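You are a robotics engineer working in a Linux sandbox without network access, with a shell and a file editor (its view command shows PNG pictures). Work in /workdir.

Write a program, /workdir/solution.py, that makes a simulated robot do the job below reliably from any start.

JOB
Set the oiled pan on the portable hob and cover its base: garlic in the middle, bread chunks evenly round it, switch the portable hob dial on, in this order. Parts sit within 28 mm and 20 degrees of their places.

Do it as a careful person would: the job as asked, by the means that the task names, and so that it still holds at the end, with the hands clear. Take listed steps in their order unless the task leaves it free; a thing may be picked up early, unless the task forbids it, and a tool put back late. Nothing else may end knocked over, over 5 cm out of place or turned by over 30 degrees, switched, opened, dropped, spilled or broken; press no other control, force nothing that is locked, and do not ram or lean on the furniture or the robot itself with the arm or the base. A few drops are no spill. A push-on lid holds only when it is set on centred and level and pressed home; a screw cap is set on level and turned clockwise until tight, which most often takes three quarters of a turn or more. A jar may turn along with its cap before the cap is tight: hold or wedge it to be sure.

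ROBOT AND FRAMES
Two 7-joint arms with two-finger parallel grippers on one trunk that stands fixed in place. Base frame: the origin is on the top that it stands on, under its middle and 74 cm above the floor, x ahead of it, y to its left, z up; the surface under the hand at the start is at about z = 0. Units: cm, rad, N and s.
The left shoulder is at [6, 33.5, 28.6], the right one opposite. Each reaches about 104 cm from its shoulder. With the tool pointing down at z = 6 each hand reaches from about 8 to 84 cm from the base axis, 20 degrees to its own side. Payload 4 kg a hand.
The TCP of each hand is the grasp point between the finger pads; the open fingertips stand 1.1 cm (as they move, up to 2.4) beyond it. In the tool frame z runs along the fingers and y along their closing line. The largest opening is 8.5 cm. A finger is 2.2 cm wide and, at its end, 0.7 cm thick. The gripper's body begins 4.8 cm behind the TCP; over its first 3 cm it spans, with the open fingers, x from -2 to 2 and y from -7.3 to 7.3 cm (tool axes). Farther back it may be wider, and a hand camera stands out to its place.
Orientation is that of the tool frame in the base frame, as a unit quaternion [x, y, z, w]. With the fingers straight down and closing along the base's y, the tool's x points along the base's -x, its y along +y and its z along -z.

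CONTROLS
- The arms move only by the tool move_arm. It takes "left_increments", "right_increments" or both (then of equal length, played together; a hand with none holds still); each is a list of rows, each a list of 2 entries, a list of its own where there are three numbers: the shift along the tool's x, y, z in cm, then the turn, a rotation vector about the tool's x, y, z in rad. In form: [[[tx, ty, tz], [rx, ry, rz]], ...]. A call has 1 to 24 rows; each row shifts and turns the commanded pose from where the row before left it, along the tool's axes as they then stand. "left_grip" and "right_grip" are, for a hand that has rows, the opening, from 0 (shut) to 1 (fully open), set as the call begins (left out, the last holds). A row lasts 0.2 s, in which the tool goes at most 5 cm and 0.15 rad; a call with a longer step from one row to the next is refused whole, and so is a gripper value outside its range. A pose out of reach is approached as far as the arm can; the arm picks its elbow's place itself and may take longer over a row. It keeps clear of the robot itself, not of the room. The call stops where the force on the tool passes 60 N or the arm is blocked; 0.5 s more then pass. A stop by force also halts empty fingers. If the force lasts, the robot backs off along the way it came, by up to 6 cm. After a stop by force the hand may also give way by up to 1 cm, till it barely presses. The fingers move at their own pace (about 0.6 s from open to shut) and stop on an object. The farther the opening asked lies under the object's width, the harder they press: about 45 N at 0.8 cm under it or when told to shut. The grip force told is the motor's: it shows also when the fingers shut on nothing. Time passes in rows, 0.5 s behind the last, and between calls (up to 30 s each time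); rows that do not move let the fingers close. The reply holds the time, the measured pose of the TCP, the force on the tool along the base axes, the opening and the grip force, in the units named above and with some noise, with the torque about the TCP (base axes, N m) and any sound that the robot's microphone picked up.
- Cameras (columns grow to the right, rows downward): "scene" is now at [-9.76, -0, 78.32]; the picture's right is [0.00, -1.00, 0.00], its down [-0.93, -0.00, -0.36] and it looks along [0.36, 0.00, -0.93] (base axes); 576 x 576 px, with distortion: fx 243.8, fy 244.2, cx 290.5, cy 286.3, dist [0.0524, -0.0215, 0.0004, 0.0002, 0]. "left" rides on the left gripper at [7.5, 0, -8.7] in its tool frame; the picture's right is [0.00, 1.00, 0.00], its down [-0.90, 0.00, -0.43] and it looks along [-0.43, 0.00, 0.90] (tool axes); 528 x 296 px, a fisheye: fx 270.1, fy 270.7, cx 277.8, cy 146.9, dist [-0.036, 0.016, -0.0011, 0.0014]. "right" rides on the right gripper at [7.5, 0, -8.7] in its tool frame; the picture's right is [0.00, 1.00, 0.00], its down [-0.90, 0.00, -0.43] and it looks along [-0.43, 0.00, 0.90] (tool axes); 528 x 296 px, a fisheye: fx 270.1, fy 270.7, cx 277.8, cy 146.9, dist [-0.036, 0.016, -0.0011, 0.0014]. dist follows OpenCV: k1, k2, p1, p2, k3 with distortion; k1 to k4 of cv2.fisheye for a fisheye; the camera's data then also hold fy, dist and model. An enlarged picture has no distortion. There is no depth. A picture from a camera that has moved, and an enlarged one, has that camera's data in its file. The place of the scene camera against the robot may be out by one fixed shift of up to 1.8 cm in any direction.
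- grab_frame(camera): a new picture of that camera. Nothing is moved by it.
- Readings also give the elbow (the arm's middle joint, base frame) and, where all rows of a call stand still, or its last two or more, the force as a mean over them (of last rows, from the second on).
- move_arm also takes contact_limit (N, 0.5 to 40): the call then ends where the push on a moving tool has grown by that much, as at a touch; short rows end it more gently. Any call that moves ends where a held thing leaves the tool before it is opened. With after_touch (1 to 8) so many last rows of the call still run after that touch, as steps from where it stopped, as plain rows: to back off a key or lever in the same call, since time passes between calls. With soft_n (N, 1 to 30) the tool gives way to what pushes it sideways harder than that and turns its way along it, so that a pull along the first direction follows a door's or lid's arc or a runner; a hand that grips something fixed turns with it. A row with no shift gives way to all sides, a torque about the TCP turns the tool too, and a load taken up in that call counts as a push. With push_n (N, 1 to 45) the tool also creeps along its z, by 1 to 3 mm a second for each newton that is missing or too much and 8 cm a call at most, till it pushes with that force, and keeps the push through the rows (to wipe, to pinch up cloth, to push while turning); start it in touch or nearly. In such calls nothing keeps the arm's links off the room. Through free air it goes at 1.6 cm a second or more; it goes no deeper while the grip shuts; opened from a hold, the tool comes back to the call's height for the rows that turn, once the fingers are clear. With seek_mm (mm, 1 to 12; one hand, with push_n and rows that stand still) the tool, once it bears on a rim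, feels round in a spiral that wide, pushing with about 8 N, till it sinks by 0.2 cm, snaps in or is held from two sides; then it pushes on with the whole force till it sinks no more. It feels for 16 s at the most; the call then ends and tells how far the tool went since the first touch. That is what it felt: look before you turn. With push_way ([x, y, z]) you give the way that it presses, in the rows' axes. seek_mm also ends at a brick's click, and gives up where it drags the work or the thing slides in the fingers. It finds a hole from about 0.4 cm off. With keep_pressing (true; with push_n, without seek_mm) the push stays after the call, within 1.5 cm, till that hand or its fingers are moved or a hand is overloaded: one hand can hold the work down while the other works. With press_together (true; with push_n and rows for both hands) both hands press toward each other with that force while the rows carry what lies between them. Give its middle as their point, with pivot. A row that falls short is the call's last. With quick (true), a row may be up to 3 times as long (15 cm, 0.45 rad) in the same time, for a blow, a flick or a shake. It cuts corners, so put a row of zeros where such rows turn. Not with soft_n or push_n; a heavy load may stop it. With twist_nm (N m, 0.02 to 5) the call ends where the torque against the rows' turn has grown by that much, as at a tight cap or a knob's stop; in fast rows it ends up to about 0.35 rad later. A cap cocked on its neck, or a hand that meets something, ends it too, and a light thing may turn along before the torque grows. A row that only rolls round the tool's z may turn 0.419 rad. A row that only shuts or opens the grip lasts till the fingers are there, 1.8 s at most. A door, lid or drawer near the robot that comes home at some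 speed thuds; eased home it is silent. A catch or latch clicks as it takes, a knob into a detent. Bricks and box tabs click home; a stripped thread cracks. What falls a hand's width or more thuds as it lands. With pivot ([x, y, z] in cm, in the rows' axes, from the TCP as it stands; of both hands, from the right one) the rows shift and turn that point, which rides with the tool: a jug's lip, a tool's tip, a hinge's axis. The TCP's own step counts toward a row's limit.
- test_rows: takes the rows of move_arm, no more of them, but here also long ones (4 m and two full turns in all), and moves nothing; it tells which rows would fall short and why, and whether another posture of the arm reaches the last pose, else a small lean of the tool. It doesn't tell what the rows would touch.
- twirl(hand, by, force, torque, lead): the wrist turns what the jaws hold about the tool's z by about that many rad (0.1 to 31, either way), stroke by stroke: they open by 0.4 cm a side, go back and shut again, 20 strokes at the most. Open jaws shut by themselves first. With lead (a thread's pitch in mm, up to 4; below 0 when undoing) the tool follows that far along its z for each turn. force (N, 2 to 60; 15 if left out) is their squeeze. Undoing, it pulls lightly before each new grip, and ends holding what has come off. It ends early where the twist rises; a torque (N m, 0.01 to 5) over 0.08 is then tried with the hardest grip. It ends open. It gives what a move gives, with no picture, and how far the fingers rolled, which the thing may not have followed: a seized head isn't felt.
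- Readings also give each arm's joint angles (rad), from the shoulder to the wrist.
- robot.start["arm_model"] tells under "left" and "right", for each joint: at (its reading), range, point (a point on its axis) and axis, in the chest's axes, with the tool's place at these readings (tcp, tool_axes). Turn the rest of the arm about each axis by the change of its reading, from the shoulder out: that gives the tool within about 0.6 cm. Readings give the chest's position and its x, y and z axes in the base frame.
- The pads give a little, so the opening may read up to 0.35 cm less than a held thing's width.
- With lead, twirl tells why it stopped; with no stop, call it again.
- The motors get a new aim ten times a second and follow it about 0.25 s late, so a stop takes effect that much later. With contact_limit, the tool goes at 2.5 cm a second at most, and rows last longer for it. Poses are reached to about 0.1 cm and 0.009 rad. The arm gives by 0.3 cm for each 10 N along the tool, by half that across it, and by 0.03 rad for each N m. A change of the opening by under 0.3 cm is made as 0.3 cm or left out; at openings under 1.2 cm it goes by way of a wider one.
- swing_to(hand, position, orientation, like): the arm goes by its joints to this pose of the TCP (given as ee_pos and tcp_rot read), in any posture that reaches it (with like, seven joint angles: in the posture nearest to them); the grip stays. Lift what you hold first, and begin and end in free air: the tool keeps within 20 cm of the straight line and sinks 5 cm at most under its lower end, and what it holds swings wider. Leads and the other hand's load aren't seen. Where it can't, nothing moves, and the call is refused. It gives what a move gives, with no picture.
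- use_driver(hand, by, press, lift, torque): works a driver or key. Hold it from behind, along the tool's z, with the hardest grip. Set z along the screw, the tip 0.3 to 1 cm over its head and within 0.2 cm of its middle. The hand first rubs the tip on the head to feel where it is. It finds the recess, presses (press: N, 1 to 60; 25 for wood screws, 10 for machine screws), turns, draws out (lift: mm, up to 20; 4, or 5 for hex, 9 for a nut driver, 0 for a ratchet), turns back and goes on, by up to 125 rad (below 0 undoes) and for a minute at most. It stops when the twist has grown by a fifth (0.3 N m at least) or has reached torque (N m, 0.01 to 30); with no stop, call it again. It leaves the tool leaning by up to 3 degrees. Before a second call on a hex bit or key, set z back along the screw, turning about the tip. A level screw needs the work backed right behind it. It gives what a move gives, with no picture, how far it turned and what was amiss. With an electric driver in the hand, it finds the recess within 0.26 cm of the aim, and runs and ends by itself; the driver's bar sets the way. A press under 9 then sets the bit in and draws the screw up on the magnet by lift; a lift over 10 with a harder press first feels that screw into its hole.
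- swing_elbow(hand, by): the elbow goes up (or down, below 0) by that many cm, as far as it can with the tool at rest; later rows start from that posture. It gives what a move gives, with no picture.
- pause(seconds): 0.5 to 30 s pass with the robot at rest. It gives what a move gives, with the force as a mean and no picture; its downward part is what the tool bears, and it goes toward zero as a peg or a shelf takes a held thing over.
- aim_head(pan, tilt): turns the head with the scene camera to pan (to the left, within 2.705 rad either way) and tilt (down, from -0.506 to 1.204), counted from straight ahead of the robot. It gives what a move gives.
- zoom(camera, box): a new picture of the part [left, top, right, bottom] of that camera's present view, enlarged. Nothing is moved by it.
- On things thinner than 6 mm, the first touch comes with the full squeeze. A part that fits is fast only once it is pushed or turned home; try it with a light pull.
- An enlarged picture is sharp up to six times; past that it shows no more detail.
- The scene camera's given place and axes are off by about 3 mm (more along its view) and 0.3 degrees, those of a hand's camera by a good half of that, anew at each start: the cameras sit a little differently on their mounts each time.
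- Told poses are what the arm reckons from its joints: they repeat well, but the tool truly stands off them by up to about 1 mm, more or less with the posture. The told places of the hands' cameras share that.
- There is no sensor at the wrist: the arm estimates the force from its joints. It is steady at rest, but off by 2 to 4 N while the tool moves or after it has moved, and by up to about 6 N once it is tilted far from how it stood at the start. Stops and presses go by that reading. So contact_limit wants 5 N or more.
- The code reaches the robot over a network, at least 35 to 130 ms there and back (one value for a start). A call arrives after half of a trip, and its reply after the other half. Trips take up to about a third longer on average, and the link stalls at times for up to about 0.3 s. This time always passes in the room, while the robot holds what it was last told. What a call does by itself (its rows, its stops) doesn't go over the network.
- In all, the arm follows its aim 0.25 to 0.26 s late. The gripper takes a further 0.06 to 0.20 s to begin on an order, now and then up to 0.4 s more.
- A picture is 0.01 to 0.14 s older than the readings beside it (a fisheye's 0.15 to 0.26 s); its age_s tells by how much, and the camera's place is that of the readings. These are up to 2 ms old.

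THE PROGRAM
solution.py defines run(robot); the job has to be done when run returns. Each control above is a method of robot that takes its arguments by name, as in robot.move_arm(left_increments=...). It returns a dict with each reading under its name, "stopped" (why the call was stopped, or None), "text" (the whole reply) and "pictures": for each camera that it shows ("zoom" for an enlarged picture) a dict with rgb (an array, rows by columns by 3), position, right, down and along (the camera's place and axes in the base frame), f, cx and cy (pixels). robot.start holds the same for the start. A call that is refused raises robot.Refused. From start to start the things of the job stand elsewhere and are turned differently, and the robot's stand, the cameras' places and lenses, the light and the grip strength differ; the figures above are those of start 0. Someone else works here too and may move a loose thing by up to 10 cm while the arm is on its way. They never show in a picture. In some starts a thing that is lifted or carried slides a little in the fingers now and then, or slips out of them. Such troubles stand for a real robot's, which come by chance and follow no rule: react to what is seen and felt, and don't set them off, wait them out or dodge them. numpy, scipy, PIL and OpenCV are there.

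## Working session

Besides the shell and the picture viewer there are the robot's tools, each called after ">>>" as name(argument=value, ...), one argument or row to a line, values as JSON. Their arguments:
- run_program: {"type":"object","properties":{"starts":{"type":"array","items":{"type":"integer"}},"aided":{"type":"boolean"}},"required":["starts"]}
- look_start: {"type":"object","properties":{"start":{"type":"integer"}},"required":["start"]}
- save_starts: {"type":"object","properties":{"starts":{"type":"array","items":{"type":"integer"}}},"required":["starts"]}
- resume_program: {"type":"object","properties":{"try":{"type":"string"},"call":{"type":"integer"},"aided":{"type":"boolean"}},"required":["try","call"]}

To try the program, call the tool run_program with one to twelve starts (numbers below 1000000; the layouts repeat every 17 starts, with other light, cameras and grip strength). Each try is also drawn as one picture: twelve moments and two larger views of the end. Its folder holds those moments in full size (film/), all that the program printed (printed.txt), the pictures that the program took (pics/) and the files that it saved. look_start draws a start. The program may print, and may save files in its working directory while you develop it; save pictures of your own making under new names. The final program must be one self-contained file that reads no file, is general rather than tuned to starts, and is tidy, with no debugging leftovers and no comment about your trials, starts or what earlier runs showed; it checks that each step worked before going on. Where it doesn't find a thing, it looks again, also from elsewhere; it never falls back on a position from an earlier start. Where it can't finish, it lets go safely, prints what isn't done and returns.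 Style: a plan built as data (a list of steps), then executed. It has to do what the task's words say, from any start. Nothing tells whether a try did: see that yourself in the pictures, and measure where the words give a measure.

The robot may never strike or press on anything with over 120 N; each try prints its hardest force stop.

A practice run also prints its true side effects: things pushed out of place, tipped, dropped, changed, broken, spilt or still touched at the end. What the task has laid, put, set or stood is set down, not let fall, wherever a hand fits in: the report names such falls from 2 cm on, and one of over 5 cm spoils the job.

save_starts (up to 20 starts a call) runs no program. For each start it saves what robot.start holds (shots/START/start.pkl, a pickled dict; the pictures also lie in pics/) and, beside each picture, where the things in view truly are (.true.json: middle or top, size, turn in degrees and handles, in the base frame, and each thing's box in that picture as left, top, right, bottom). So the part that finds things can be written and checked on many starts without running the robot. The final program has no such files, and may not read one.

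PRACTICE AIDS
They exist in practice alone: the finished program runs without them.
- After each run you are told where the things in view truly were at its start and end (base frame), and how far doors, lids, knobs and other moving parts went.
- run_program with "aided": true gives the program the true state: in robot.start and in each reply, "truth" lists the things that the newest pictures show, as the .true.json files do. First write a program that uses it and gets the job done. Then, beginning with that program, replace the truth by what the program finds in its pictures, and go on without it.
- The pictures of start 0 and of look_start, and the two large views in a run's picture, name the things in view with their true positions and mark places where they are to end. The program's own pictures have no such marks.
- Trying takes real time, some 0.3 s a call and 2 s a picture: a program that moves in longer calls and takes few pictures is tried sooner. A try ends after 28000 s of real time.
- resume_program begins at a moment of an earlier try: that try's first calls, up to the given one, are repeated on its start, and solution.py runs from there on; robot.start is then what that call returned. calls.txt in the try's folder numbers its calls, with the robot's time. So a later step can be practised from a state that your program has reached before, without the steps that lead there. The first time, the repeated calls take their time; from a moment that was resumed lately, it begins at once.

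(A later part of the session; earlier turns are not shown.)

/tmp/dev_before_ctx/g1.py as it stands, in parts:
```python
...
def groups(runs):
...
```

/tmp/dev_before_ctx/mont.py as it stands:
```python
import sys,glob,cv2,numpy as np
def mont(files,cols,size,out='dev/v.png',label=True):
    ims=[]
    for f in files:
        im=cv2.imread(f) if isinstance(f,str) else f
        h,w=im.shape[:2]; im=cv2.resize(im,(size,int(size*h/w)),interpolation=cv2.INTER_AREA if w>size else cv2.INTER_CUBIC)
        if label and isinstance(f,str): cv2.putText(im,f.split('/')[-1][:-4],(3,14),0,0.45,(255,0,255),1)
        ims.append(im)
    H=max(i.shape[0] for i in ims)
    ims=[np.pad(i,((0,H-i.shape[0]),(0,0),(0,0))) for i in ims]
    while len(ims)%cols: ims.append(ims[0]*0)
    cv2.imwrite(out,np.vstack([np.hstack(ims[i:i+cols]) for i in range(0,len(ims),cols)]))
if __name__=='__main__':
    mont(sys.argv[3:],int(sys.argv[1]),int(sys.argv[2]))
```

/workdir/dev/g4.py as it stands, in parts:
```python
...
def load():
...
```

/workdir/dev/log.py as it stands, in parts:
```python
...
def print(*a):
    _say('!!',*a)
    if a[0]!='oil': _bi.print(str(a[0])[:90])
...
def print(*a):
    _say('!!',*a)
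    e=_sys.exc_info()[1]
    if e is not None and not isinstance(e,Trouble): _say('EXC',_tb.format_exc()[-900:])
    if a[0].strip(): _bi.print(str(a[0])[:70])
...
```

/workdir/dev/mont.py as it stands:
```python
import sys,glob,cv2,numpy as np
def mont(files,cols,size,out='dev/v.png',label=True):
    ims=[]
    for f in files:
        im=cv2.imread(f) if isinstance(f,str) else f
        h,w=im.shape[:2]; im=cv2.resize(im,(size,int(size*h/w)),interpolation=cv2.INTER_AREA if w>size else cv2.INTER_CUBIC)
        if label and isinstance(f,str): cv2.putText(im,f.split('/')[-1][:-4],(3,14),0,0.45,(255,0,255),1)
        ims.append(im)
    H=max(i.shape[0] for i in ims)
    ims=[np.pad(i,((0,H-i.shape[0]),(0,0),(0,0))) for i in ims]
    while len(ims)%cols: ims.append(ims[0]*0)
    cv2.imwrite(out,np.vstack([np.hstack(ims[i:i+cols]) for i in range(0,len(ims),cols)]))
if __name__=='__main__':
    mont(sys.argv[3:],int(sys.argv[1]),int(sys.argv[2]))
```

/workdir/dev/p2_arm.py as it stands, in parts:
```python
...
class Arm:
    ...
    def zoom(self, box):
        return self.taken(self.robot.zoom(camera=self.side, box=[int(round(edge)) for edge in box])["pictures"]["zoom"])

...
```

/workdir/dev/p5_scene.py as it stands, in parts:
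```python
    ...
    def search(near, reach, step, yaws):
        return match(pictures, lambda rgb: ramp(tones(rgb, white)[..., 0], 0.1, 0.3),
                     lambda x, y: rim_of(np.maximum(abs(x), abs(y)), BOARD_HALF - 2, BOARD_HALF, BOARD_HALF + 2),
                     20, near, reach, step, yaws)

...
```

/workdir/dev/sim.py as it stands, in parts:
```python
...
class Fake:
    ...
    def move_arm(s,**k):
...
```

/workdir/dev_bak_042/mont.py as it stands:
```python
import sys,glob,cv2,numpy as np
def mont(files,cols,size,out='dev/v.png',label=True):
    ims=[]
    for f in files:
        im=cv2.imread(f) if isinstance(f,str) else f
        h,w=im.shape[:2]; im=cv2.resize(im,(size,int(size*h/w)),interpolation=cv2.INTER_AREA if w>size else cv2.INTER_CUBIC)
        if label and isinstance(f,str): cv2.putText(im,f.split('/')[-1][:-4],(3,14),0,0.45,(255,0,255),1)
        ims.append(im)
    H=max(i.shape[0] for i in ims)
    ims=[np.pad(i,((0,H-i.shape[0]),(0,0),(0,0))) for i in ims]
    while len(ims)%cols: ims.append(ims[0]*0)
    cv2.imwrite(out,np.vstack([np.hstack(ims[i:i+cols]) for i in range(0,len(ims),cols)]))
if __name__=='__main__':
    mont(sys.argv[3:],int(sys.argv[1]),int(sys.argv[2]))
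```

```bash
cd /workdir && R=runs/045_start1012; awk '$1>=715 && $1<905 {printf "%s:%d:%s ", $1,$2,substr($4,1,2)}' $R/calls.txt; echo; python - <<'E'
import glob,json,os,numpy as np
fs=sorted(glob.glob('/workdir/runs/045_start1012/pics/*_zoom.json'),key=lambda f:int(os.path.basename(f).split('_')[0]))
print(list(json.load(open(fs[0])).keys()))
E
cat dev/pk.py
```

```text
715:1343:mo 716:1344:mo 717:1345:mo 718:1346:mo 719:1347:mo 720:1349:mo 721:1355:mo 722:1360:mo 723:1362:sw 724:1363:mo 725:1363:mo 726:1365:mo 727:1367:mo 728:1369:mo 729:1371:mo 730:1376:mo 731:1376:zo 732:1380:mo 733:1380:zo 734:1385:mo 735:1390:mo 736:1390:zo 737:1391:mo 738:1393:mo 739:1395:mo 740:1396:mo 741:1397:mo 742:1398:mo 743:1400:mo 744:1401:mo 745:1401:mo 746:1404:mo 747:1406:mo 748:1407:mo 749:1408:mo 750:1408:zo 751:1411:mo 752:1411:zo 753:1411:zo 754:1413:mo 755:1414:mo 756:1416:mo 757:1418:mo 758:1421:mo 759:1421:gr 760:1424:mo 761:1424:gr 762:1426:mo 763:1427:gr 764:1427:zo 765:1429:mo 766:1429:gr 767:1429:zo 768:1432:mo 769:1432:gr 770:1432:zo 771:1435:mo 772:1435:gr 773:1436:zo 774:1438:mo 775:1439:sw 776:1439:gr 777:1439:zo 778:1442:mo 779:1443:gr 780:1443:zo 781:1448:mo 782:1449:zo 783:1453:mo 784:1453:zo 785:1456:mo 786:1456:zo 787:1459:mo 788:1459:zo 789:1469:mo 790:1474:mo 791:1474:zo 792:1476:mo 793:1478:mo 794:1479:mo 795:1482:mo 796:1484:mo 797:1484:zo 798:1486:mo 799:1487:mo 800:1489:mo 801:1491:mo 802:1494:mo 803:1494:gr 804:1497:mo 805:1497:gr 806:1499:mo 807:1500:gr 808:1500:zo 809:1502:mo 810:1502:gr 811:1502:zo 812:1505:mo 813:1505:gr 814:1505:zo 815:1508:mo 816:1511:sw 817:1511:gr 818:1512:zo 819:1514:mo 820:1514:gr 821:1514:zo 822:1517:mo 823:1518:sw 824:1518:gr 825:1518:zo 826:1524:mo 827:1524:zo 828:1528:mo 829:1529:zo 830:1535:mo 831:1538:mo 832:1541:sw 833:1541:zo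 834:1544:mo 835:1544:zo 836:1556:mo 837:1561:mo 838:1565:mo 839:1566:sw 840:1567:zo 841:1568:mo 842:1570:mo 843:1572:mo 844:1573:mo 845:1575:mo 846:1576:mo 847:1577:mo 848:1579:mo 849:1580:mo 850:1581:mo 851:1582:mo 852:1583:mo 853:1585:mo 854:1586:mo 855:1588:mo 856:1589:mo 857:1594:mo 858:1599:mo 859:1602:mo 860:1604:mo 861:1606:mo 862:1609:mo 863:1610:zo 864:1612:mo 865:1612:zo 866:1616:mo 867:1617:zo 868:1619:mo 869:1620:zo 870:1629:mo 871:1633:mo 872:1633:zo 873:1635:mo 874:1637:mo 875:1638:mo 876:1640:mo 877:1641:mo 878:1642:mo 879:1643:mo 880:1644:mo 881:1646:mo 882:1646:mo 883:1647:mo 884:1649:mo 885:1653:mo 886:1653:zo 887:1655:mo 888:1656:mo 889:1658:mo 890:1660:mo 891:1664:mo 892:1664:gr 893:1667:mo 894:1667:gr 895:1669:mo 896:1669:gr 897:1669:zo 898:1671:mo 899:1671:gr 900:1672:zo 901:1674:mo 902:1675:gr 903:1675:zo 904:1678:mo 
['position', 'right', 'down', 'along', 'f', 'cx', 'cy', 'age_s']
import re,glob,sys
import numpy as np
R=[]
for f in sorted(glob.glob('runs/*/log.txt')):
    n=int(f.split('/')[1][:3])
    if n<int(sys.argv[1]) or 26<=n<=33: continue
    L=open(f).read().split('\n'); tilt=0; name='?'
    for i,l in enumerate(L):
        if ' glance ' in l or ' examine ' in l:
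            m=re.search(r'TRUE .* t(\d+)',l); tilt=int(m[1]) if m else -1
        m=re.search(r'pick cost ([\d.]+) w([\d.]+) gap \S+ slant (\d+) .*?([\d.]+)>([\d.]+)/([\d.]+) goal',l)
        if m:
            h=next((x for x in L[i+1:i+5] if ' holds ' in x),'')
            R.append((f[5:16].rstrip('/l'),l.split(']')[0][1:],float(m[1]),float(m[2]),int(m[3]),round(float(m[2])-float(m[4]),2),float(m[6]),tilt,'True' in h))
u=np.array([r[5] for r in R]); ok=np.array([r[-1] for r in R])
for a,b in ((0,.2),(.2,.3),(.3,.4),(.4,.5),(.5,9)): m=(u>=a)&(u<b); print('under',a,b,m.sum(),'lost',(~ok[m]).sum())
F=np.array([r[6] for r in R])
for a,b in ((0,.8),(.8,1.2),(1.2,2),(2,99)): m=(F>=a)&(F<b); print('force',a,b,m.sum(),'lost',(~ok[m]).sum())
for r in R:
    if not r[-1] or r[5]>=.4 or r[2]>5: print(*r)
```

```bash
cd /workdir && python - <<'E'
import re,glob,numpy as np
rows=[]
for f in sorted(glob.glob('runs/0[34]*/log.txt')):
    if int(f[5:8])<34: continue
    L=open(f).read().split('\n'); last=None
    for i,l in enumerate(L):
        m=re.search(r'(examine|glance True) \[(.*?)\] y(-?\d+) t(\d+)',l)
        if m: last=(float(m.group(2).split(',')[2]),int(m.group(4)),l)
        m=re.search(r'pick cost ([\d.]+) w([\d.]+) gap ([\d.]+) slant (\d+) ([\d.]+)>([\d.]+)/([\d.]+) ([\d.]+)>([\d.]+)/([\d.]+)',l)
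        if m and last:
            c,w,g,s,_,_,_,o,oo,F=map(float,m.groups())
            if w>2.8: rows.append((w,o,F,last[1],c,f[5:-8],l[:7]))
A=np.array([r[:5] for r in rows])
for name,sel in (('level',A[:,3]<6),('leaning',A[:,3]>=6)):
    B=A[sel]; d=B[:,0]-B[:,1]
    print(name,len(B),'under-width percentiles',np.percentile(d,[0,5,25,50,75,95,100]).round(2),'first-step',(d<.16).sum(),'F of first-step',np.sort(B[d<.16,2])[-12:])
print([r for r in rows if r[2]>2.5])
E
grep -h "STOP" runs/0[34]*/log.txt | sed 's/^\[[0-9]*\] //; s/[0-9.]\+/N/g' | sort | uniq -c | sort -rn | head
```

```text
level 214 under-width percentiles [0.15 0.15 0.23 0.3  0.31 0.53 0.6 ] first-step 45 F of first-step [1.1 1.1 1.1 1.1 1.1 1.1 1.2 1.2 1.3 1.4 1.4 1.6]
leaning 35 under-width percentiles [0.15 0.15 0.3  0.38 0.57 1.01 1.37] first-step 5 F of first-step [0.5 1.3 1.4 2.2 2.3]
[(3.36, 2.75, 7.7, 151, 3.9, '034_start20', '[214] p'), (3.35, 2.35, 2.7, 151, 6.0, '034_start20', '[342] p'), (3.31, 3.0, 6.1, 165, 14.8, '034_start20', '[501] p'), (3.67, 3.29, 2.6, 0, 2.1, '034_start29', '[278] p'), (3.67, 3.44, 3.2, 0, 2.3, '034_start29', '[680] p'), (4.24, 3.79, 2.8, 0, 1.6, '038_start18', '[430] p'), (3.67, 3.36, 2.9, 0, 3.1, '042_start31', '[273] p'), (3.67, 3.22, 3.5, 0, 4.1, '043_start32', '[629] p'), (4.36, 3.31, 3.0, 81, 3.9, '043_start32', '[750] p'), (3.67, 3.44, 3.5, 0, 2.1, '043_start34', '[787] p'), (3.67, 3.36, 3.0, 0, 2.1, '043_start41', '[482] p'), (3.67, 3.44, 2.7, 0, 2.3, '046_start1013', '[582] p')]
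     41 STOP row N (right hand): the held thing left the tool
     20 STOP row N (right hand): the force on the tool changed by as much as was as
      5 STOP row N (right hand): the force on the tool changed by as much as was a
      2 STOP row N (right hand): the torque grew by the amount asked
      1 STOP row N (right hand): the force on the tool passed its limit at N N (th
      1 STOP row N (left hand): the held thing left the tool
      1 STOP row N (left hand): the force on the tool changed by as much as was ask
```

```bash
cd /workdir && rm -f dev/v.png && cat > dev/seq.py <<'E'
import glob,json,os,sys,numpy as np
sys.path.insert(0,'/workdir/dev')
from mont import mont
R='/workdir/runs/'+sys.argv[1]; a,b=int(sys.argv[2]),int(sys.argv[3])
fs=sorted(glob.glob(R+'/pics/*.png'),key=lambda f:int(os.path.basename(f).split('_')[0]))
fs=[f for f in fs if not os.path.basename(f).startswith('000')]
calls=[l.split() for l in open(R+'/calls.txt') if 'zoom' in l or 'grab' in l]
assert len(fs)==len(calls),(len(fs),len(calls))
sel=[(c,f) for c,f in zip(calls,fs) if a<=int(c[0])<=b and 'zoom' in c[3]]
for c,f in sel:
    j=json.load(open(f[:-3]+'json')); p,al=np.array(j['position']),np.array(j['along'])
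    print(c[0],os.path.basename(f),'eye',p.round(0),'at',(p+al*(2-p[2])/al[2]).round(0)[:2])
mont([f for c,f in sel],int(sys.argv[4]),int(sys.argv[5]))
E
python dev/seq.py 045_start1012 782 940 7 190
```

```text
782 839_zoom.png eye [ 44. -11.  28.] at [ 39. -11.]
784 841_zoom.png eye [ 42. -25.  24.] at [46. -3.]
786 843_zoom.png eye [ 55. -20.  24.] at [38. -6.]
788 845_zoom.png eye [58. -6. 24.] at [ 37. -14.]
791 848_zoom.png eye [ 54. -22.  18.] at [42. -8.]
797 854_zoom.png eye [ 53. -19.  17.] at [ 35. -11.]
808 865_zoom.png eye [34.  8. 44.] at [26.  8.]
811 869_zoom.png eye [44.  8. 44.] at [36.  8.]
814 872_zoom.png eye [ 28. -12.  44.] at [ 14. -12.]
818 876_zoom.png eye [ 29. -38.  43.] at [ 13. -38.]
821 879_zoom.png eye [ 42. -38.  44.] at [ 34. -38.]
825 883_zoom.png eye [ 42. -12.  44.] at [ 34. -12.]
827 885_zoom.png eye [ 51. -13.  27.] at [ 46. -13.]
829 887_zoom.png eye [ 44. -25.  23.] at [54. -7.]
833 891_zoom.png eye [38. -8. 23.] at [ 57. -15.]
835 893_zoom.png eye [49.  1. 23.] at [ 52. -19.]
840 898_zoom.png eye [ 42. -20.  20.] at [ 52. -12.]
863 922_zoom.png eye [ 50. -36.  27.] at [ 51. -31.]
865 924_zoom.png eye [ 47. -23.  23.] at [ 49. -31.]
867 926_zoom.png eye [ 52. -50.  23.] at [ 49. -29.]
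869 928_zoom.png eye [ 39. -45.  23.] at [ 55. -31.]
872 931_zoom.png eye [ 51. -31.  22.] at [ 48. -34.]
886 945_zoom.png eye [ 55. -24.  17.] at [ 40. -41.]
897 957_zoom.png eye [34.  8. 44.] at [26.  8.]
900 960_zoom.png eye [44.  8. 44.] at [36.  8.]
903 963_zoom.png eye [ 29. -12.  44.] at [ 14. -12.]
906 966_zoom.png eye [ 29. -38.  44.] at [ 13. -38.]
910 970_zoom.png eye [ 42. -38.  44.] at [ 34. -38.]
913 973_zoom.png eye [ 42. -12.  44.] at [ 34. -12.]
916 976_zoom.png eye [ 32. -25.  44.] at [ 24. -25.]
919 979_zoom.png eye [ 50. -25.  44.] at [ 42. -25.]
923 983_zoom.png eye [ 32. -54.  44.] at [ 23. -54.]
927 987_zoom.png eye [ 14. -52.  44.] at [  6. -52.]
931 991_zoom.png eye [ 27. -20.  42.] at [  5. -20.]
937 997_zoom.png eye [50.  8. 44.] at [42.  8.]
```

View /workdir/dev/v.png

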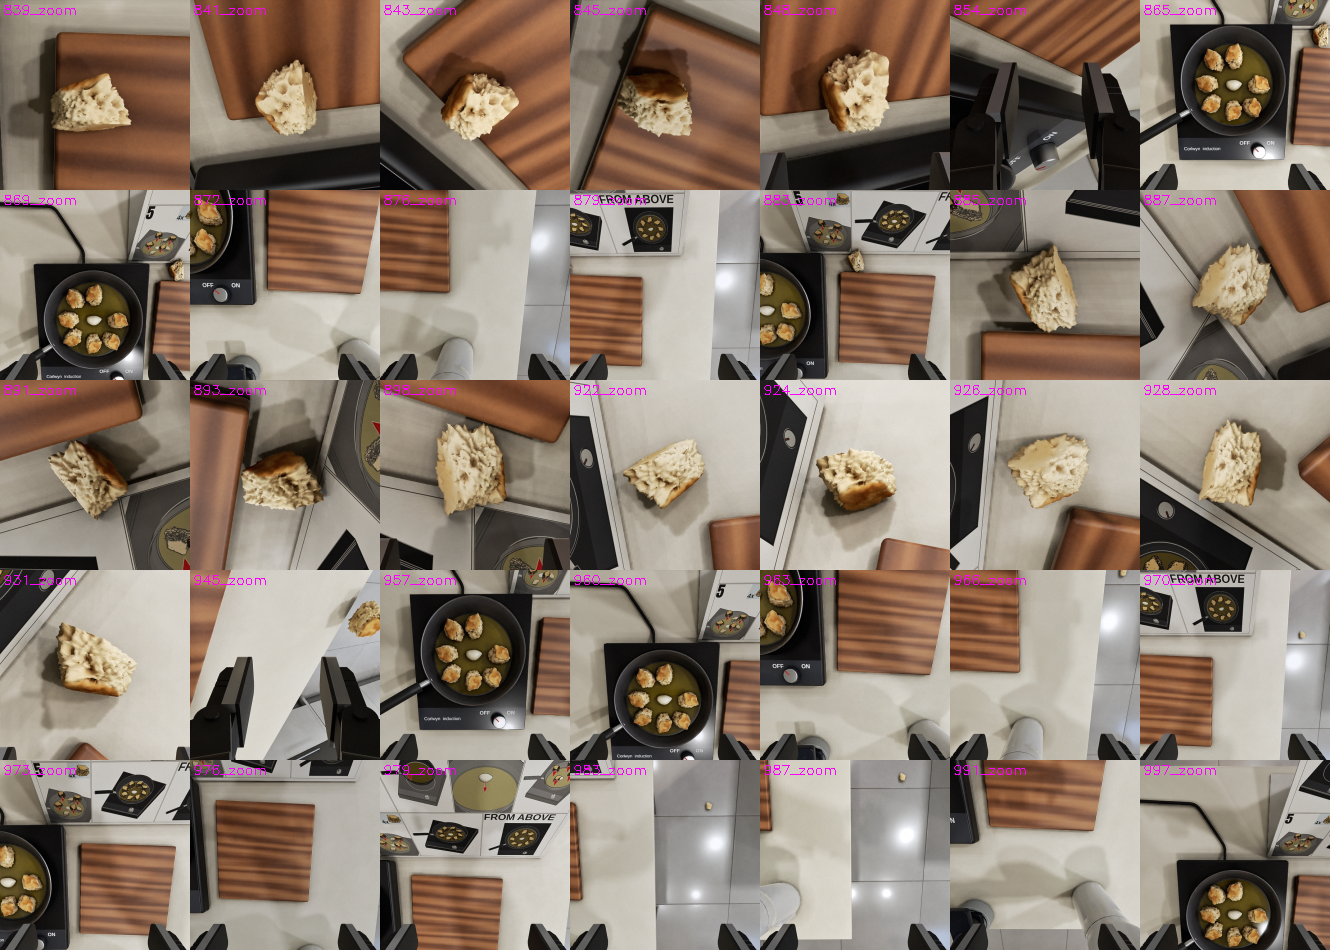

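```bash
cd /workdir && cat > solution.py <<'E'
import numpy as np
def run(robot):
    s=robot.start
    print({k:s.get(k) for k in ('time','right_ee_pos','right_tcp_rot','right_width','right_grasp_force','right_ft_force','stopped')})
    r=robot.pause(seconds=0.5)
    print(r['right_width'],r['right_grasp_force'])
    robot.zoom(camera='right',box=[200,110,360,270])
E
```

```text
(no output)
```

>>> resume_program(
  try="045_start1013",
  call=410,
  aided=true,
)

```text
start 1013: the program ran to its end; ended at 818 s after 2 calls; force stops 0; side effects: chunk is still touched; picture: runs/047_start1013/film.png
truly, at the start (base frame, cm): oiled pan middle [45.1, 36.1, 3.3], turned 161.0 degrees; garlic clove middle [28.1, -39.7, 2.5], turned -85.0 degrees; bread chunk middle [21.4, -42.8, 1.5], turned 12.0 degrees; bread chunk middle [32.4, -47.7, 1.5], turned -125.0 degrees; bread chunk middle [36.8, -23.0, 3.1], turned -7.0 degrees; bread chunk middle [33.7, -31.3, 3.1], turned 127.0 degrees; bread chunk middle [36.1, -38.3, 3.1], turned -5.0 degrees; bread chunk middle [46.6, -16.6, 1.5], turned 166.0 degrees; bread chunk middle [44.1, -30.6, 3.1], turned 89.0 degrees; bread chunk middle [28.6, -18.9, 3.1], turned -148.0 degrees; portable hob dial middle [23.8, -8.1, 6.3], turned to 0.0 degrees (shut 0.0, open 90.0); leaflet middle [62.4, -32.4, 13.3], turned -90.0 degrees; bread board middle [36.3, -30.6, 0.8], turned -91.0 degrees
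truly, at the end (base frame, cm): oiled pan middle [35.8, 3.9, 8.5], turned -150.0 degrees; garlic clove middle [39.3, -1.7, 6.6], turned -86.0 degrees; bread chunk middle [34.2, -1.4, 7.2], turned -179.0 degrees; bread chunk middle [39.1, -7.2, 7.2], turned -95.0 degrees; bread chunk middle [44.8, -1.7, 7.2], turned -2.0 degrees; bread chunk middle [34.9, 3.1, 7.2], turned 136.0 degrees; bread chunk middle [39.3, 3.9, 7.2], turned 89.0 degrees; bread chunk middle [20.5, -21.2, 1.5], turned 156.0 degrees; bread chunk middle [43.7, 2.6, 7.2], turned 45.0 degrees; bread chunk middle [34.4, -5.7, 7.2], turned -134.0 degrees; portable hob dial middle [23.8, -8.1, 6.3], turned to 0.0 degrees (shut 0.0, open 90.0); bread board middle [36.3, -30.7, 0.8], turned -91.0 degrees; leaflet middle [62.4, -32.4, 13.3], turned -90.0 degrees
truly, parts that move: portable hob dial turns from 0 (shut) to 90 (open) degrees: 0 at the start, 0 to 0 on the way, 0 at the end
{'time': 817.2, 'right_ee_pos': [21.94, -21.09, 4.0], 'right_tcp_rot': [0.219, 0.955, -0.11, -0.166], 'right_width': 2.87, 'right_grasp_force': 0.1, 'right_ft_force': [0.9, -0.4, -0.8], 'stopped': None}
2.87 0.0
```

>>> resume_program(
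  try="045_start1013",
  call=420,
  aided=true,
)

```text
start 1013: the program ran to its end; ended at 830 s after 2 calls; force stops 0; side effects: chunk broken; chunk is still touched; picture: runs/048_start1013/film.png
truly, at the start (base frame, cm): oiled pan middle [45.1, 36.1, 3.3], turned 161.0 degrees; garlic clove middle [28.1, -39.7, 2.5], turned -85.0 degrees; bread chunk middle [21.4, -42.8, 1.5], turned 12.0 degrees; bread chunk middle [32.4, -47.7, 1.5], turned -125.0 degrees; bread chunk middle [36.8, -23.0, 3.1], turned -7.0 degrees; bread chunk middle [33.7, -31.3, 3.1], turned 127.0 degrees; bread chunk middle [36.1, -38.3, 3.1], turned -5.0 degrees; bread chunk middle [46.6, -16.6, 1.5], turned 166.0 degrees; bread chunk middle [44.1, -30.6, 3.1], turned 89.0 degrees; bread chunk middle [28.6, -18.9, 3.1], turned -148.0 degrees; portable hob dial middle [23.8, -8.1, 6.3], turned to 0.0 degrees (shut 0.0, open 90.0); leaflet middle [62.4, -32.4, 13.3], turned -90.0 degrees; bread board middle [36.3, -30.6, 0.8], turned -91.0 degrees
truly, at the end (base frame, cm): oiled pan middle [35.8, 3.9, 8.5], turned -150.0 degrees; garlic clove middle [39.3, -1.7, 6.6], turned -86.0 degrees; bread chunk middle [34.2, -1.4, 7.2], turned -179.0 degrees; bread chunk middle [39.1, -7.2, 7.2], turned -95.0 degrees; bread chunk middle [44.8, -1.7, 7.2], turned -2.0 degrees; bread chunk middle [34.9, 3.1, 7.2], turned 136.0 degrees; bread chunk middle [39.3, 3.9, 7.2], turned 89.0 degrees; bread chunk middle [20.5, -21.2, 1.5], turned 155.0 degrees; bread chunk middle [43.7, 2.6, 7.2], turned 45.0 degrees; bread chunk middle [34.4, -5.7, 7.2], turned -134.0 degrees; portable hob dial middle [23.8, -8.1, 6.3], turned to 0.0 degrees (shut 0.0, open 90.0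); bread board middle [36.3, -30.7, 0.8], turned -91.0 degrees; leaflet middle [62.4, -32.4, 13.3], turned -90.0 degrees
truly, parts that move: portable hob dial turns from 0 (shut) to 90 (open) degrees: 0 at the start, 0 to 0 on the way, 0 at the end
{'time': 828.4, 'right_ee_pos': [21.93, -21.1, 4.01], 'right_tcp_rot': [0.22, 0.955, -0.111, -0.167], 'right_width': 2.44, 'right_grasp_force': 1.7, 'right_ft_force': [2.1, 0.8, -0.8], 'stopped': None}
2.44 1.5
```

```bash
cd /workdir && cat > solution.py <<'E'
import numpy as np
S=[[0,0,0],[0,0,0]]
def run(robot):
    def g(w,n=3):
        r=robot.move_arm(right_increments=[S]*n,**({'right_grip':w/8.5} if w else {}))
        return r
    for w in (2.72,2.57,2.42):
        g(w+.55); r=g(w); out=[(r['right_width'],r['right_grasp_force'],(r['stopped'] or '')[:60])]
        for _ in range(4):
            r=g(None,1); out.append((r['right_width'],r['right_grasp_force']))
        t=[t for t in robot.zoom(camera='right',box=[200,110,360,270])['truth'] if t['name']=='bread chunk' and t['centre'][2]<4]
        print(w,out,[(x['centre'],x.get('size'),x.get('tilt')) for x in t])
E
```

```text
(no output)
```

>>> resume_program(
  try="045_start1013",
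  call=410,
  aided=true,
)

```text
start 1013: the program ran to its end; ended at 835 s after 21 calls; force stops 0; side effects: chunk is still touched; picture: runs/049_start1013/film.png
truly, at the start (base frame, cm): oiled pan middle [45.1, 36.1, 3.3], turned 161.0 degrees; garlic clove middle [28.1, -39.7, 2.5], turned -85.0 degrees; bread chunk middle [21.4, -42.8, 1.5], turned 12.0 degrees; bread chunk middle [32.4, -47.7, 1.5], turned -125.0 degrees; bread chunk middle [36.8, -23.0, 3.1], turned -7.0 degrees; bread chunk middle [33.7, -31.3, 3.1], turned 127.0 degrees; bread chunk middle [36.1, -38.3, 3.1], turned -5.0 degrees; bread chunk middle [46.6, -16.6, 1.5], turned 166.0 degrees; bread chunk middle [44.1, -30.6, 3.1], turned 89.0 degrees; bread chunk middle [28.6, -18.9, 3.1], turned -148.0 degrees; portable hob dial middle [23.8, -8.1, 6.3], turned to 0.0 degrees (shut 0.0, open 90.0); leaflet middle [62.4, -32.4, 13.3], turned -90.0 degrees; bread board middle [36.3, -30.6, 0.8], turned -91.0 degrees
truly, at the end (base frame, cm): oiled pan middle [35.8, 3.9, 8.5], turned -150.0 degrees; garlic clove middle [39.3, -1.7, 6.6], turned -86.0 degrees; bread chunk middle [34.2, -1.4, 7.2], turned -179.0 degrees; bread chunk middle [39.1, -7.2, 7.2], turned -95.0 degrees; bread chunk middle [44.8, -1.7, 7.2], turned -2.0 degrees; bread chunk middle [34.9, 3.1, 7.2], turned 136.0 degrees; bread chunk middle [39.3, 3.9, 7.2], turned 89.0 degrees; bread chunk middle [20.5, -21.2, 1.5], turned 155.0 degrees; bread chunk middle [43.7, 2.6, 7.2], turned 45.0 degrees; bread chunk middle [34.4, -5.7, 7.2], turned -134.0 degrees; portable hob dial middle [23.8, -8.1, 6.3], turned to 0.0 degrees (shut 0.0, open 90.0); bread board middle [36.3, -30.7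, 0.8], turned -91.0 degrees; leaflet middle [62.4, -32.4, 13.3], turned -90.0 degrees
truly, parts that move: portable hob dial turns from 0 (shut) to 90 (open) degrees: 0 at the start, 0 to 0 on the way, 0 at the end
2.72 [(2.75, 0.1, ''), (2.75, 0.1), (2.75, 0.0), (2.75, 0.1), (2.75, 0.0)] [([20.5, -21.2, 1.5], [4.7, 3.8, 3.0], 107)]
2.57 [(2.61, 1.4, ''), (2.61, 1.4), (2.61, 0.8), (2.61, 0.8), (2.61, 1.4)] [([20.5, -21.2, 1.5], [4.7, 3.8, 3.0], 108)]
2.42 [(2.49, 3.3, ''), (2.49, 2.9), (2.49, 3.4), (2.49, 2.9), (2.49, 2.8)] [([20.5, -21.2, 1.5], [4.7, 3.8, 3.0], 107)]
```

```bash
cd /workdir && cat > solution.py <<'E'
import numpy as np
def run(robot):
    s=robot.start
    print({k:s.get(k) for k in ('time','right_width','right_grasp_force','right_ft_force','stopped')}); print(s.get('text','')[:700])
    for _ in range(3):
        r=robot.pause(seconds=0.5)
        print(r['right_width'],r['right_grasp_force'])
    t=[t for t in robot.zoom(camera='right',box=[200,110,360,270])['truth'] if t['name']=='bread chunk' and t['centre'][2]<4]
    print(t)
E
```

```text
(no output)
```

>>> resume_program(
  try="045_start1013",
  call=416,
  aided=true,
)

```text
start 1013: the program ran to its end; ended at 828 s after 4 calls; force stops 0; side effects: chunk broken; chunk is still touched; picture: runs/050_start1013/film.png
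truly, at the start (base frame, cm): oiled pan middle [45.1, 36.1, 3.3], turned 161.0 degrees; garlic clove middle [28.1, -39.7, 2.5], turned -85.0 degrees; bread chunk middle [21.4, -42.8, 1.5], turned 12.0 degrees; bread chunk middle [32.4, -47.7, 1.5], turned -125.0 degrees; bread chunk middle [36.8, -23.0, 3.1], turned -7.0 degrees; bread chunk middle [33.7, -31.3, 3.1], turned 127.0 degrees; bread chunk middle [36.1, -38.3, 3.1], turned -5.0 degrees; bread chunk middle [46.6, -16.6, 1.5], turned 166.0 degrees; bread chunk middle [44.1, -30.6, 3.1], turned 89.0 degrees; bread chunk middle [28.6, -18.9, 3.1], turned -148.0 degrees; portable hob dial middle [23.8, -8.1, 6.3], turned to 0.0 degrees (shut 0.0, open 90.0); leaflet middle [62.4, -32.4, 13.3], turned -90.0 degrees; bread board middle [36.3, -30.6, 0.8], turned -91.0 degrees
truly, at the end (base frame, cm): oiled pan middle [35.8, 3.9, 8.5], turned -150.0 degrees; garlic clove middle [39.3, -1.7, 6.6], turned -86.0 degrees; bread chunk middle [34.2, -1.4, 7.2], turned -179.0 degrees; bread chunk middle [39.1, -7.2, 7.2], turned -95.0 degrees; bread chunk middle [44.8, -1.7, 7.2], turned -2.0 degrees; bread chunk middle [34.9, 3.1, 7.2], turned 136.0 degrees; bread chunk middle [39.3, 3.9, 7.2], turned 89.0 degrees; bread chunk middle [20.5, -21.2, 1.5], turned 155.0 degrees; bread chunk middle [43.7, 2.6, 7.2], turned 45.0 degrees; bread chunk middle [34.4, -5.7, 7.2], turned -134.0 degrees; portable hob dial middle [23.8, -8.1, 6.3], turned to 0.0 degrees (shut 0.0, open 90.0); bread board middle [36.3, -30.7, 0.8], turned -91.0 degrees; leaflet middle [62.4, -32.4, 13.3], turned -90.0 degrees
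truly, parts that move: portable hob dial turns from 0 (shut) to 90 (open) degrees: 0 at the start, 0 to 0 on the way, 0 at the end
{'time': 824.3, 'right_width': 2.55, 'right_grasp_force': 0.1, 'right_ft_force': [0.7, 0.1, -0.6], 'stopped': 'stopped in row 3 (right hand): the held thing left the tool; the commanded pose is now the measured one'}
time: 824.3
left_ee_pos: [20.63, 37.78, 33.69]
left_tcp_rot: [0.992, -0.001, 0.125, -0.002]
left_ft_force: [0.4, -4.2, -2.3]
left_mean force: [0.38, -4.14, -2.33]
left_moment: [0.44, -0.19, 0.17]
left_width: 2.99
left_grasp_force: 0.0
left_joint angles: [-0.34, -0.586, 0.084, 2.155, -0.051, 1.34, 0.424]
left_elbow: [-16.1, 25.81, 63.61]
right_ee_pos: [21.94, -21.1, 4.01]
right_tcp_rot: [0.22, 0.955, -0.111, -0.167]
right_ft_force: [0.7, 0.1, -0.6]
right_mean force: [0.94, -0.06, -0.46]
right_moment: [-0.01, -0.01, 0.02]
right_width: 2.55
right_grasp_force: 0.1
right_joint angles: [0.236, 0.661, -0.403, 2.276, 0.244, 0.656, 1.857]
right_elbow: [31.1, -27.6, 61.89]
right joints allow a turn ab
2.55 0.0
2.55 0.1
2.55 0.1
[{'name': 'bread chunk', 'centre': [20.5, -21.2, 1.5], 'size': [4.7, 3.8, 3.0], 'yaw': 155.0, 'tilt': 107, 'foot_top_z': [-1.0, 4.0]}]
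```

```bash
cd /workdir && cat > solution.py <<'E'
import numpy as np
S=[[0,0,0],[0,0,0]]
def run(robot):
    def g(w,n=3):
        return robot.move_arm(right_increments=[S]*n,**({'right_grip':w/8.5} if w else {}))
    out=[]
    for w in np.repeat(np.arange(2.70,2.2,-.02),3):
        a=g(w+.55); r=g(w); F=np.mean([r['right_grasp_force']]+[g(None,1)['right_grasp_force'] for _ in range(1)])
        out.append(f"{w:.2f}>{r['right_width']}/{F:.1f}")
        if r['stopped']: out.append('STOP '+r['stopped'][:60]); break
    print(' '.join(out))
E
```

```text
(no output)
```

>>> resume_program(
  try="045_start1013",
  call=410,
  aided=true,
)

```text
start 1013: the program ran to its end; ended at 941 s after 105 calls; force stops 0; side effects: chunk broken; chunk is still touched; picture: runs/051_start1013/film.png
truly, at the start (base frame, cm): oiled pan middle [45.1, 36.1, 3.3], turned 161.0 degrees; garlic clove middle [28.1, -39.7, 2.5], turned -85.0 degrees; bread chunk middle [21.4, -42.8, 1.5], turned 12.0 degrees; bread chunk middle [32.4, -47.7, 1.5], turned -125.0 degrees; bread chunk middle [36.8, -23.0, 3.1], turned -7.0 degrees; bread chunk middle [33.7, -31.3, 3.1], turned 127.0 degrees; bread chunk middle [36.1, -38.3, 3.1], turned -5.0 degrees; bread chunk middle [46.6, -16.6, 1.5], turned 166.0 degrees; bread chunk middle [44.1, -30.6, 3.1], turned 89.0 degrees; bread chunk middle [28.6, -18.9, 3.1], turned -148.0 degrees; portable hob dial middle [23.8, -8.1, 6.3], turned to 0.0 degrees (shut 0.0, open 90.0); leaflet middle [62.4, -32.4, 13.3], turned -90.0 degrees; bread board middle [36.3, -30.6, 0.8], turned -91.0 degrees
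truly, at the end (base frame, cm): oiled pan middle [35.8, 3.9, 8.5], turned -150.0 degrees; garlic clove middle [39.3, -1.7, 6.6], turned -86.0 degrees; bread chunk middle [34.2, -1.4, 7.2], turned -179.0 degrees; bread chunk middle [39.1, -7.2, 7.2], turned -95.0 degrees; bread chunk middle [44.8, -1.7, 7.2], turned -2.0 degrees; bread chunk middle [34.9, 3.1, 7.2], turned 136.0 degrees; bread chunk middle [39.3, 3.9, 7.2], turned 89.0 degrees; bread chunk middle [20.4, -21.2, 1.5], turned 155.0 degrees; bread chunk middle [43.7, 2.6, 7.2], turned 45.0 degrees; bread chunk middle [34.4, -5.7, 7.2], turned -134.0 degrees; portable hob dial middle [23.8, -8.1, 6.3], turned to 0.0 degrees (shut 0.0, open 90.0); bread board middle [36.3, -30.7, 0.8], turned -91.0 degrees; leaflet middle [62.4, -32.4, 13.3], turned -90.0 degrees
truly, parts that move: portable hob dial turns from 0 (shut) to 90 (open) degrees: 0 at the start, 0 to 0 on the way, 0 at the end
2.70>2.67/0.6 2.70>2.73/0.6 2.70>2.73/0.7 2.68>2.73/0.4 2.68>2.73/0.3 2.68>2.64/0.9 2.66>2.67/0.6 2.66>2.67/0.5 2.66>2.73/0.3 2.64>2.64/1.3 2.64>2.64/0.7 2.64>2.67/0.3 2.62>2.67/0.9 2.62>2.64/1.4 2.62>2.64/0.9 2.60>2.49/2.8 2.60>2.61/1.5 2.60>2.64/1.1 2.58>2.49/2.9 2.58>2.61/1.6 2.58>2.64/0.9 2.56>2.61/1.5 2.56>2.61/1.1 2.56>2.41/4.8 2.54>2.61/1.1 2.54>2.49/3.0 2.54>2.61/1.5 2.52>2.55/2.0 2.52>2.61/1.6 2.52>2.44/3.5 2.50>2.61/1.6 2.50>2.55/1.9 2.50>2.55/1.7 2.48>2.52/2.5 2.48>2.61/1.4 STOP stopped in row 3 (right hand): the held thing left the tool;
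```

```bash
cd /workdir; cat > solution.py <<'E'
import numpy as np
S=[[0,0,0],[0,0,0]]
def run(robot):
    def g(w,n=3):
        return robot.move_arm(right_increments=[S]*n,**({'right_grip':w/8.5} if w else {}))
    rng=np.random.default_rng(0)
    for name,base in (('air',3.0),('touch',2.64)):
      for up,n in ((.34,3),(.45,3),(.55,3),(.8,3),(.55,1)):
        E=[];F=[]
        for i in range(30):
            w=base+rng.uniform(-.015,.015)
            a=g(w+up,n); r=g(w,n); E.append(r['right_width']-w); F.append(r['right_grasp_force'])
            if r['stopped']: print('STOP',name,up,i); return
        print(name,up,n,'err',np.sort(np.round(100*np.array(E)).astype(int)).tolist(),'Fmax',max(F))
E
```

```text
(no output)
```

>>> resume_program(
  try="045_start1013",
  call=410,
  aided=true,
)

```text
start 1013: the program ran to its end; ended at 1577 s after 600 calls; force stops 0; side effects: chunk is still touched; picture: runs/052_start1013/film.png
truly, at the start (base frame, cm): oiled pan middle [45.1, 36.1, 3.3], turned 161.0 degrees; garlic clove middle [28.1, -39.7, 2.5], turned -85.0 degrees; bread chunk middle [21.4, -42.8, 1.5], turned 12.0 degrees; bread chunk middle [32.4, -47.7, 1.5], turned -125.0 degrees; bread chunk middle [36.8, -23.0, 3.1], turned -7.0 degrees; bread chunk middle [33.7, -31.3, 3.1], turned 127.0 degrees; bread chunk middle [36.1, -38.3, 3.1], turned -5.0 degrees; bread chunk middle [46.6, -16.6, 1.5], turned 166.0 degrees; bread chunk middle [44.1, -30.6, 3.1], turned 89.0 degrees; bread chunk middle [28.6, -18.9, 3.1], turned -148.0 degrees; portable hob dial middle [23.8, -8.1, 6.3], turned to 0.0 degrees (shut 0.0, open 90.0); leaflet middle [62.4, -32.4, 13.3], turned -90.0 degrees; bread board middle [36.3, -30.6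, 0.8], turned -91.0 degrees
truly, at the end (base frame, cm): oiled pan middle [35.8, 3.9, 8.5], turned -150.0 degrees; garlic clove middle [39.3, -1.7, 6.6], turned -86.0 degrees; bread chunk middle [34.2, -1.4, 7.2], turned -179.0 degrees; bread chunk middle [39.1, -7.2, 7.2], turned -95.0 degrees; bread chunk middle [44.8, -1.7, 7.2], turned -2.0 degrees; bread chunk middle [34.9, 3.1, 7.2], turned 136.0 degrees; bread chunk middle [39.3, 3.9, 7.2], turned 89.0 degrees; bread chunk middle [20.9, -21.4, 1.5], turned 155.0 degrees; bread chunk middle [43.7, 2.6, 7.2], turned 45.0 degrees; bread chunk middle [34.4, -5.7, 7.2], turned -134.0 degrees; portable hob dial middle [23.8, -8.1, 6.3], turned to 0.0 degrees (shut 0.0, open 90.0); bread board middle [36.3, -30.7, 0.8], turned -91.0 degrees; leaflet middle [62.4, -32.4, 13.3], turned -90.0 degrees
truly, parts that move: portable hob dial turns from 0 (shut) to 90 (open) degrees: 0 at the start, 0 to 0 on the way, 0 at the end
air 0.34 3 err [-5, -5, -5, -5, -5, -4, -4, -4, -3, -3, -3, -2, -2, -2, -2, -2, -2, -2, -1, -1, -1, -1, -1, -1, 0, 0, 0, 0, 0, 0] Fmax 0.2
air 0.45 3 err [-5, -4, -4, -3, -3, -3, -3, -3, -3, -3, -2, 3, 3, 3, 3, 3, 3, 4, 4, 4, 4, 4, 4, 4, 4, 4, 5, 5, 5, 6] Fmax 0.2
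air 0.55 3 err [-4, -4, -3, -3, -3, -2, -2, -2, -2, -2, -2, -2, -2, -2, -2, -2, -2, -1, -1, -1, -1, -1, -1, -1, -1, -1, -1, 0, 0, 0] Fmax 0.3
air 0.8 3 err [-2, -2, -2, -2, -2, -2, 0, 0, 3, 3, 3, 3, 3, 3, 3, 3, 3, 3, 4, 4, 4, 4, 4, 5, 5, 5, 5, 5, 5, 5] Fmax 0.1
air 0.55 1 err [-5, -5, -4, -4, -4, -4, -4, -3, -3, -3, 3, 3, 3, 3, 3, 4, 4, 4, 4, 4, 4, 4, 4, 5, 5, 5, 5, 5, 6, 6] Fmax 0.2
touch 0.34 3 err [-11, -11, -1, 0, 0, 1, 1, 1, 1, 2, 2, 2, 2, 2, 2, 2, 2, 3, 3, 3, 4, 4, 8, 8, 8, 8, 8, 9, 9, 10] Fmax 2.8
touch 0.45 3 err [-11, 0, 0, 0, 1, 1, 1, 1, 2, 2, 2, 2, 2, 2, 2, 3, 3, 3, 4, 4, 4, 4, 4, 8, 8, 8, 9, 9, 9, 9] Fmax 2.7
touch 0.55 3 err [-1, -1, 1, 1, 1, 1, 1, 2, 2, 2, 3, 3, 3, 3, 3, 3, 3, 3, 4, 4, 4, 4, 4, 8, 8, 8, 8, 8, 8, 9] Fmax 1.4
touch 0.8 3 err [0, 0, 0, 0, 0, 1, 1, 2, 2, 2, 2, 2, 2, 2, 2, 3, 3, 3, 4, 4, 4, 4, 4, 8, 8, 8, 8, 9, 9, 10] Fmax 1.6
touch 0.55 1 err [-1, -1, -1, -1, 0, 0, 1, 1, 1, 2, 2, 2, 2, 2, 2, 2, 2, 3, 3, 3, 3, 4, 4, 8, 8, 8, 8, 9, 9, 9] Fmax 1.2
```

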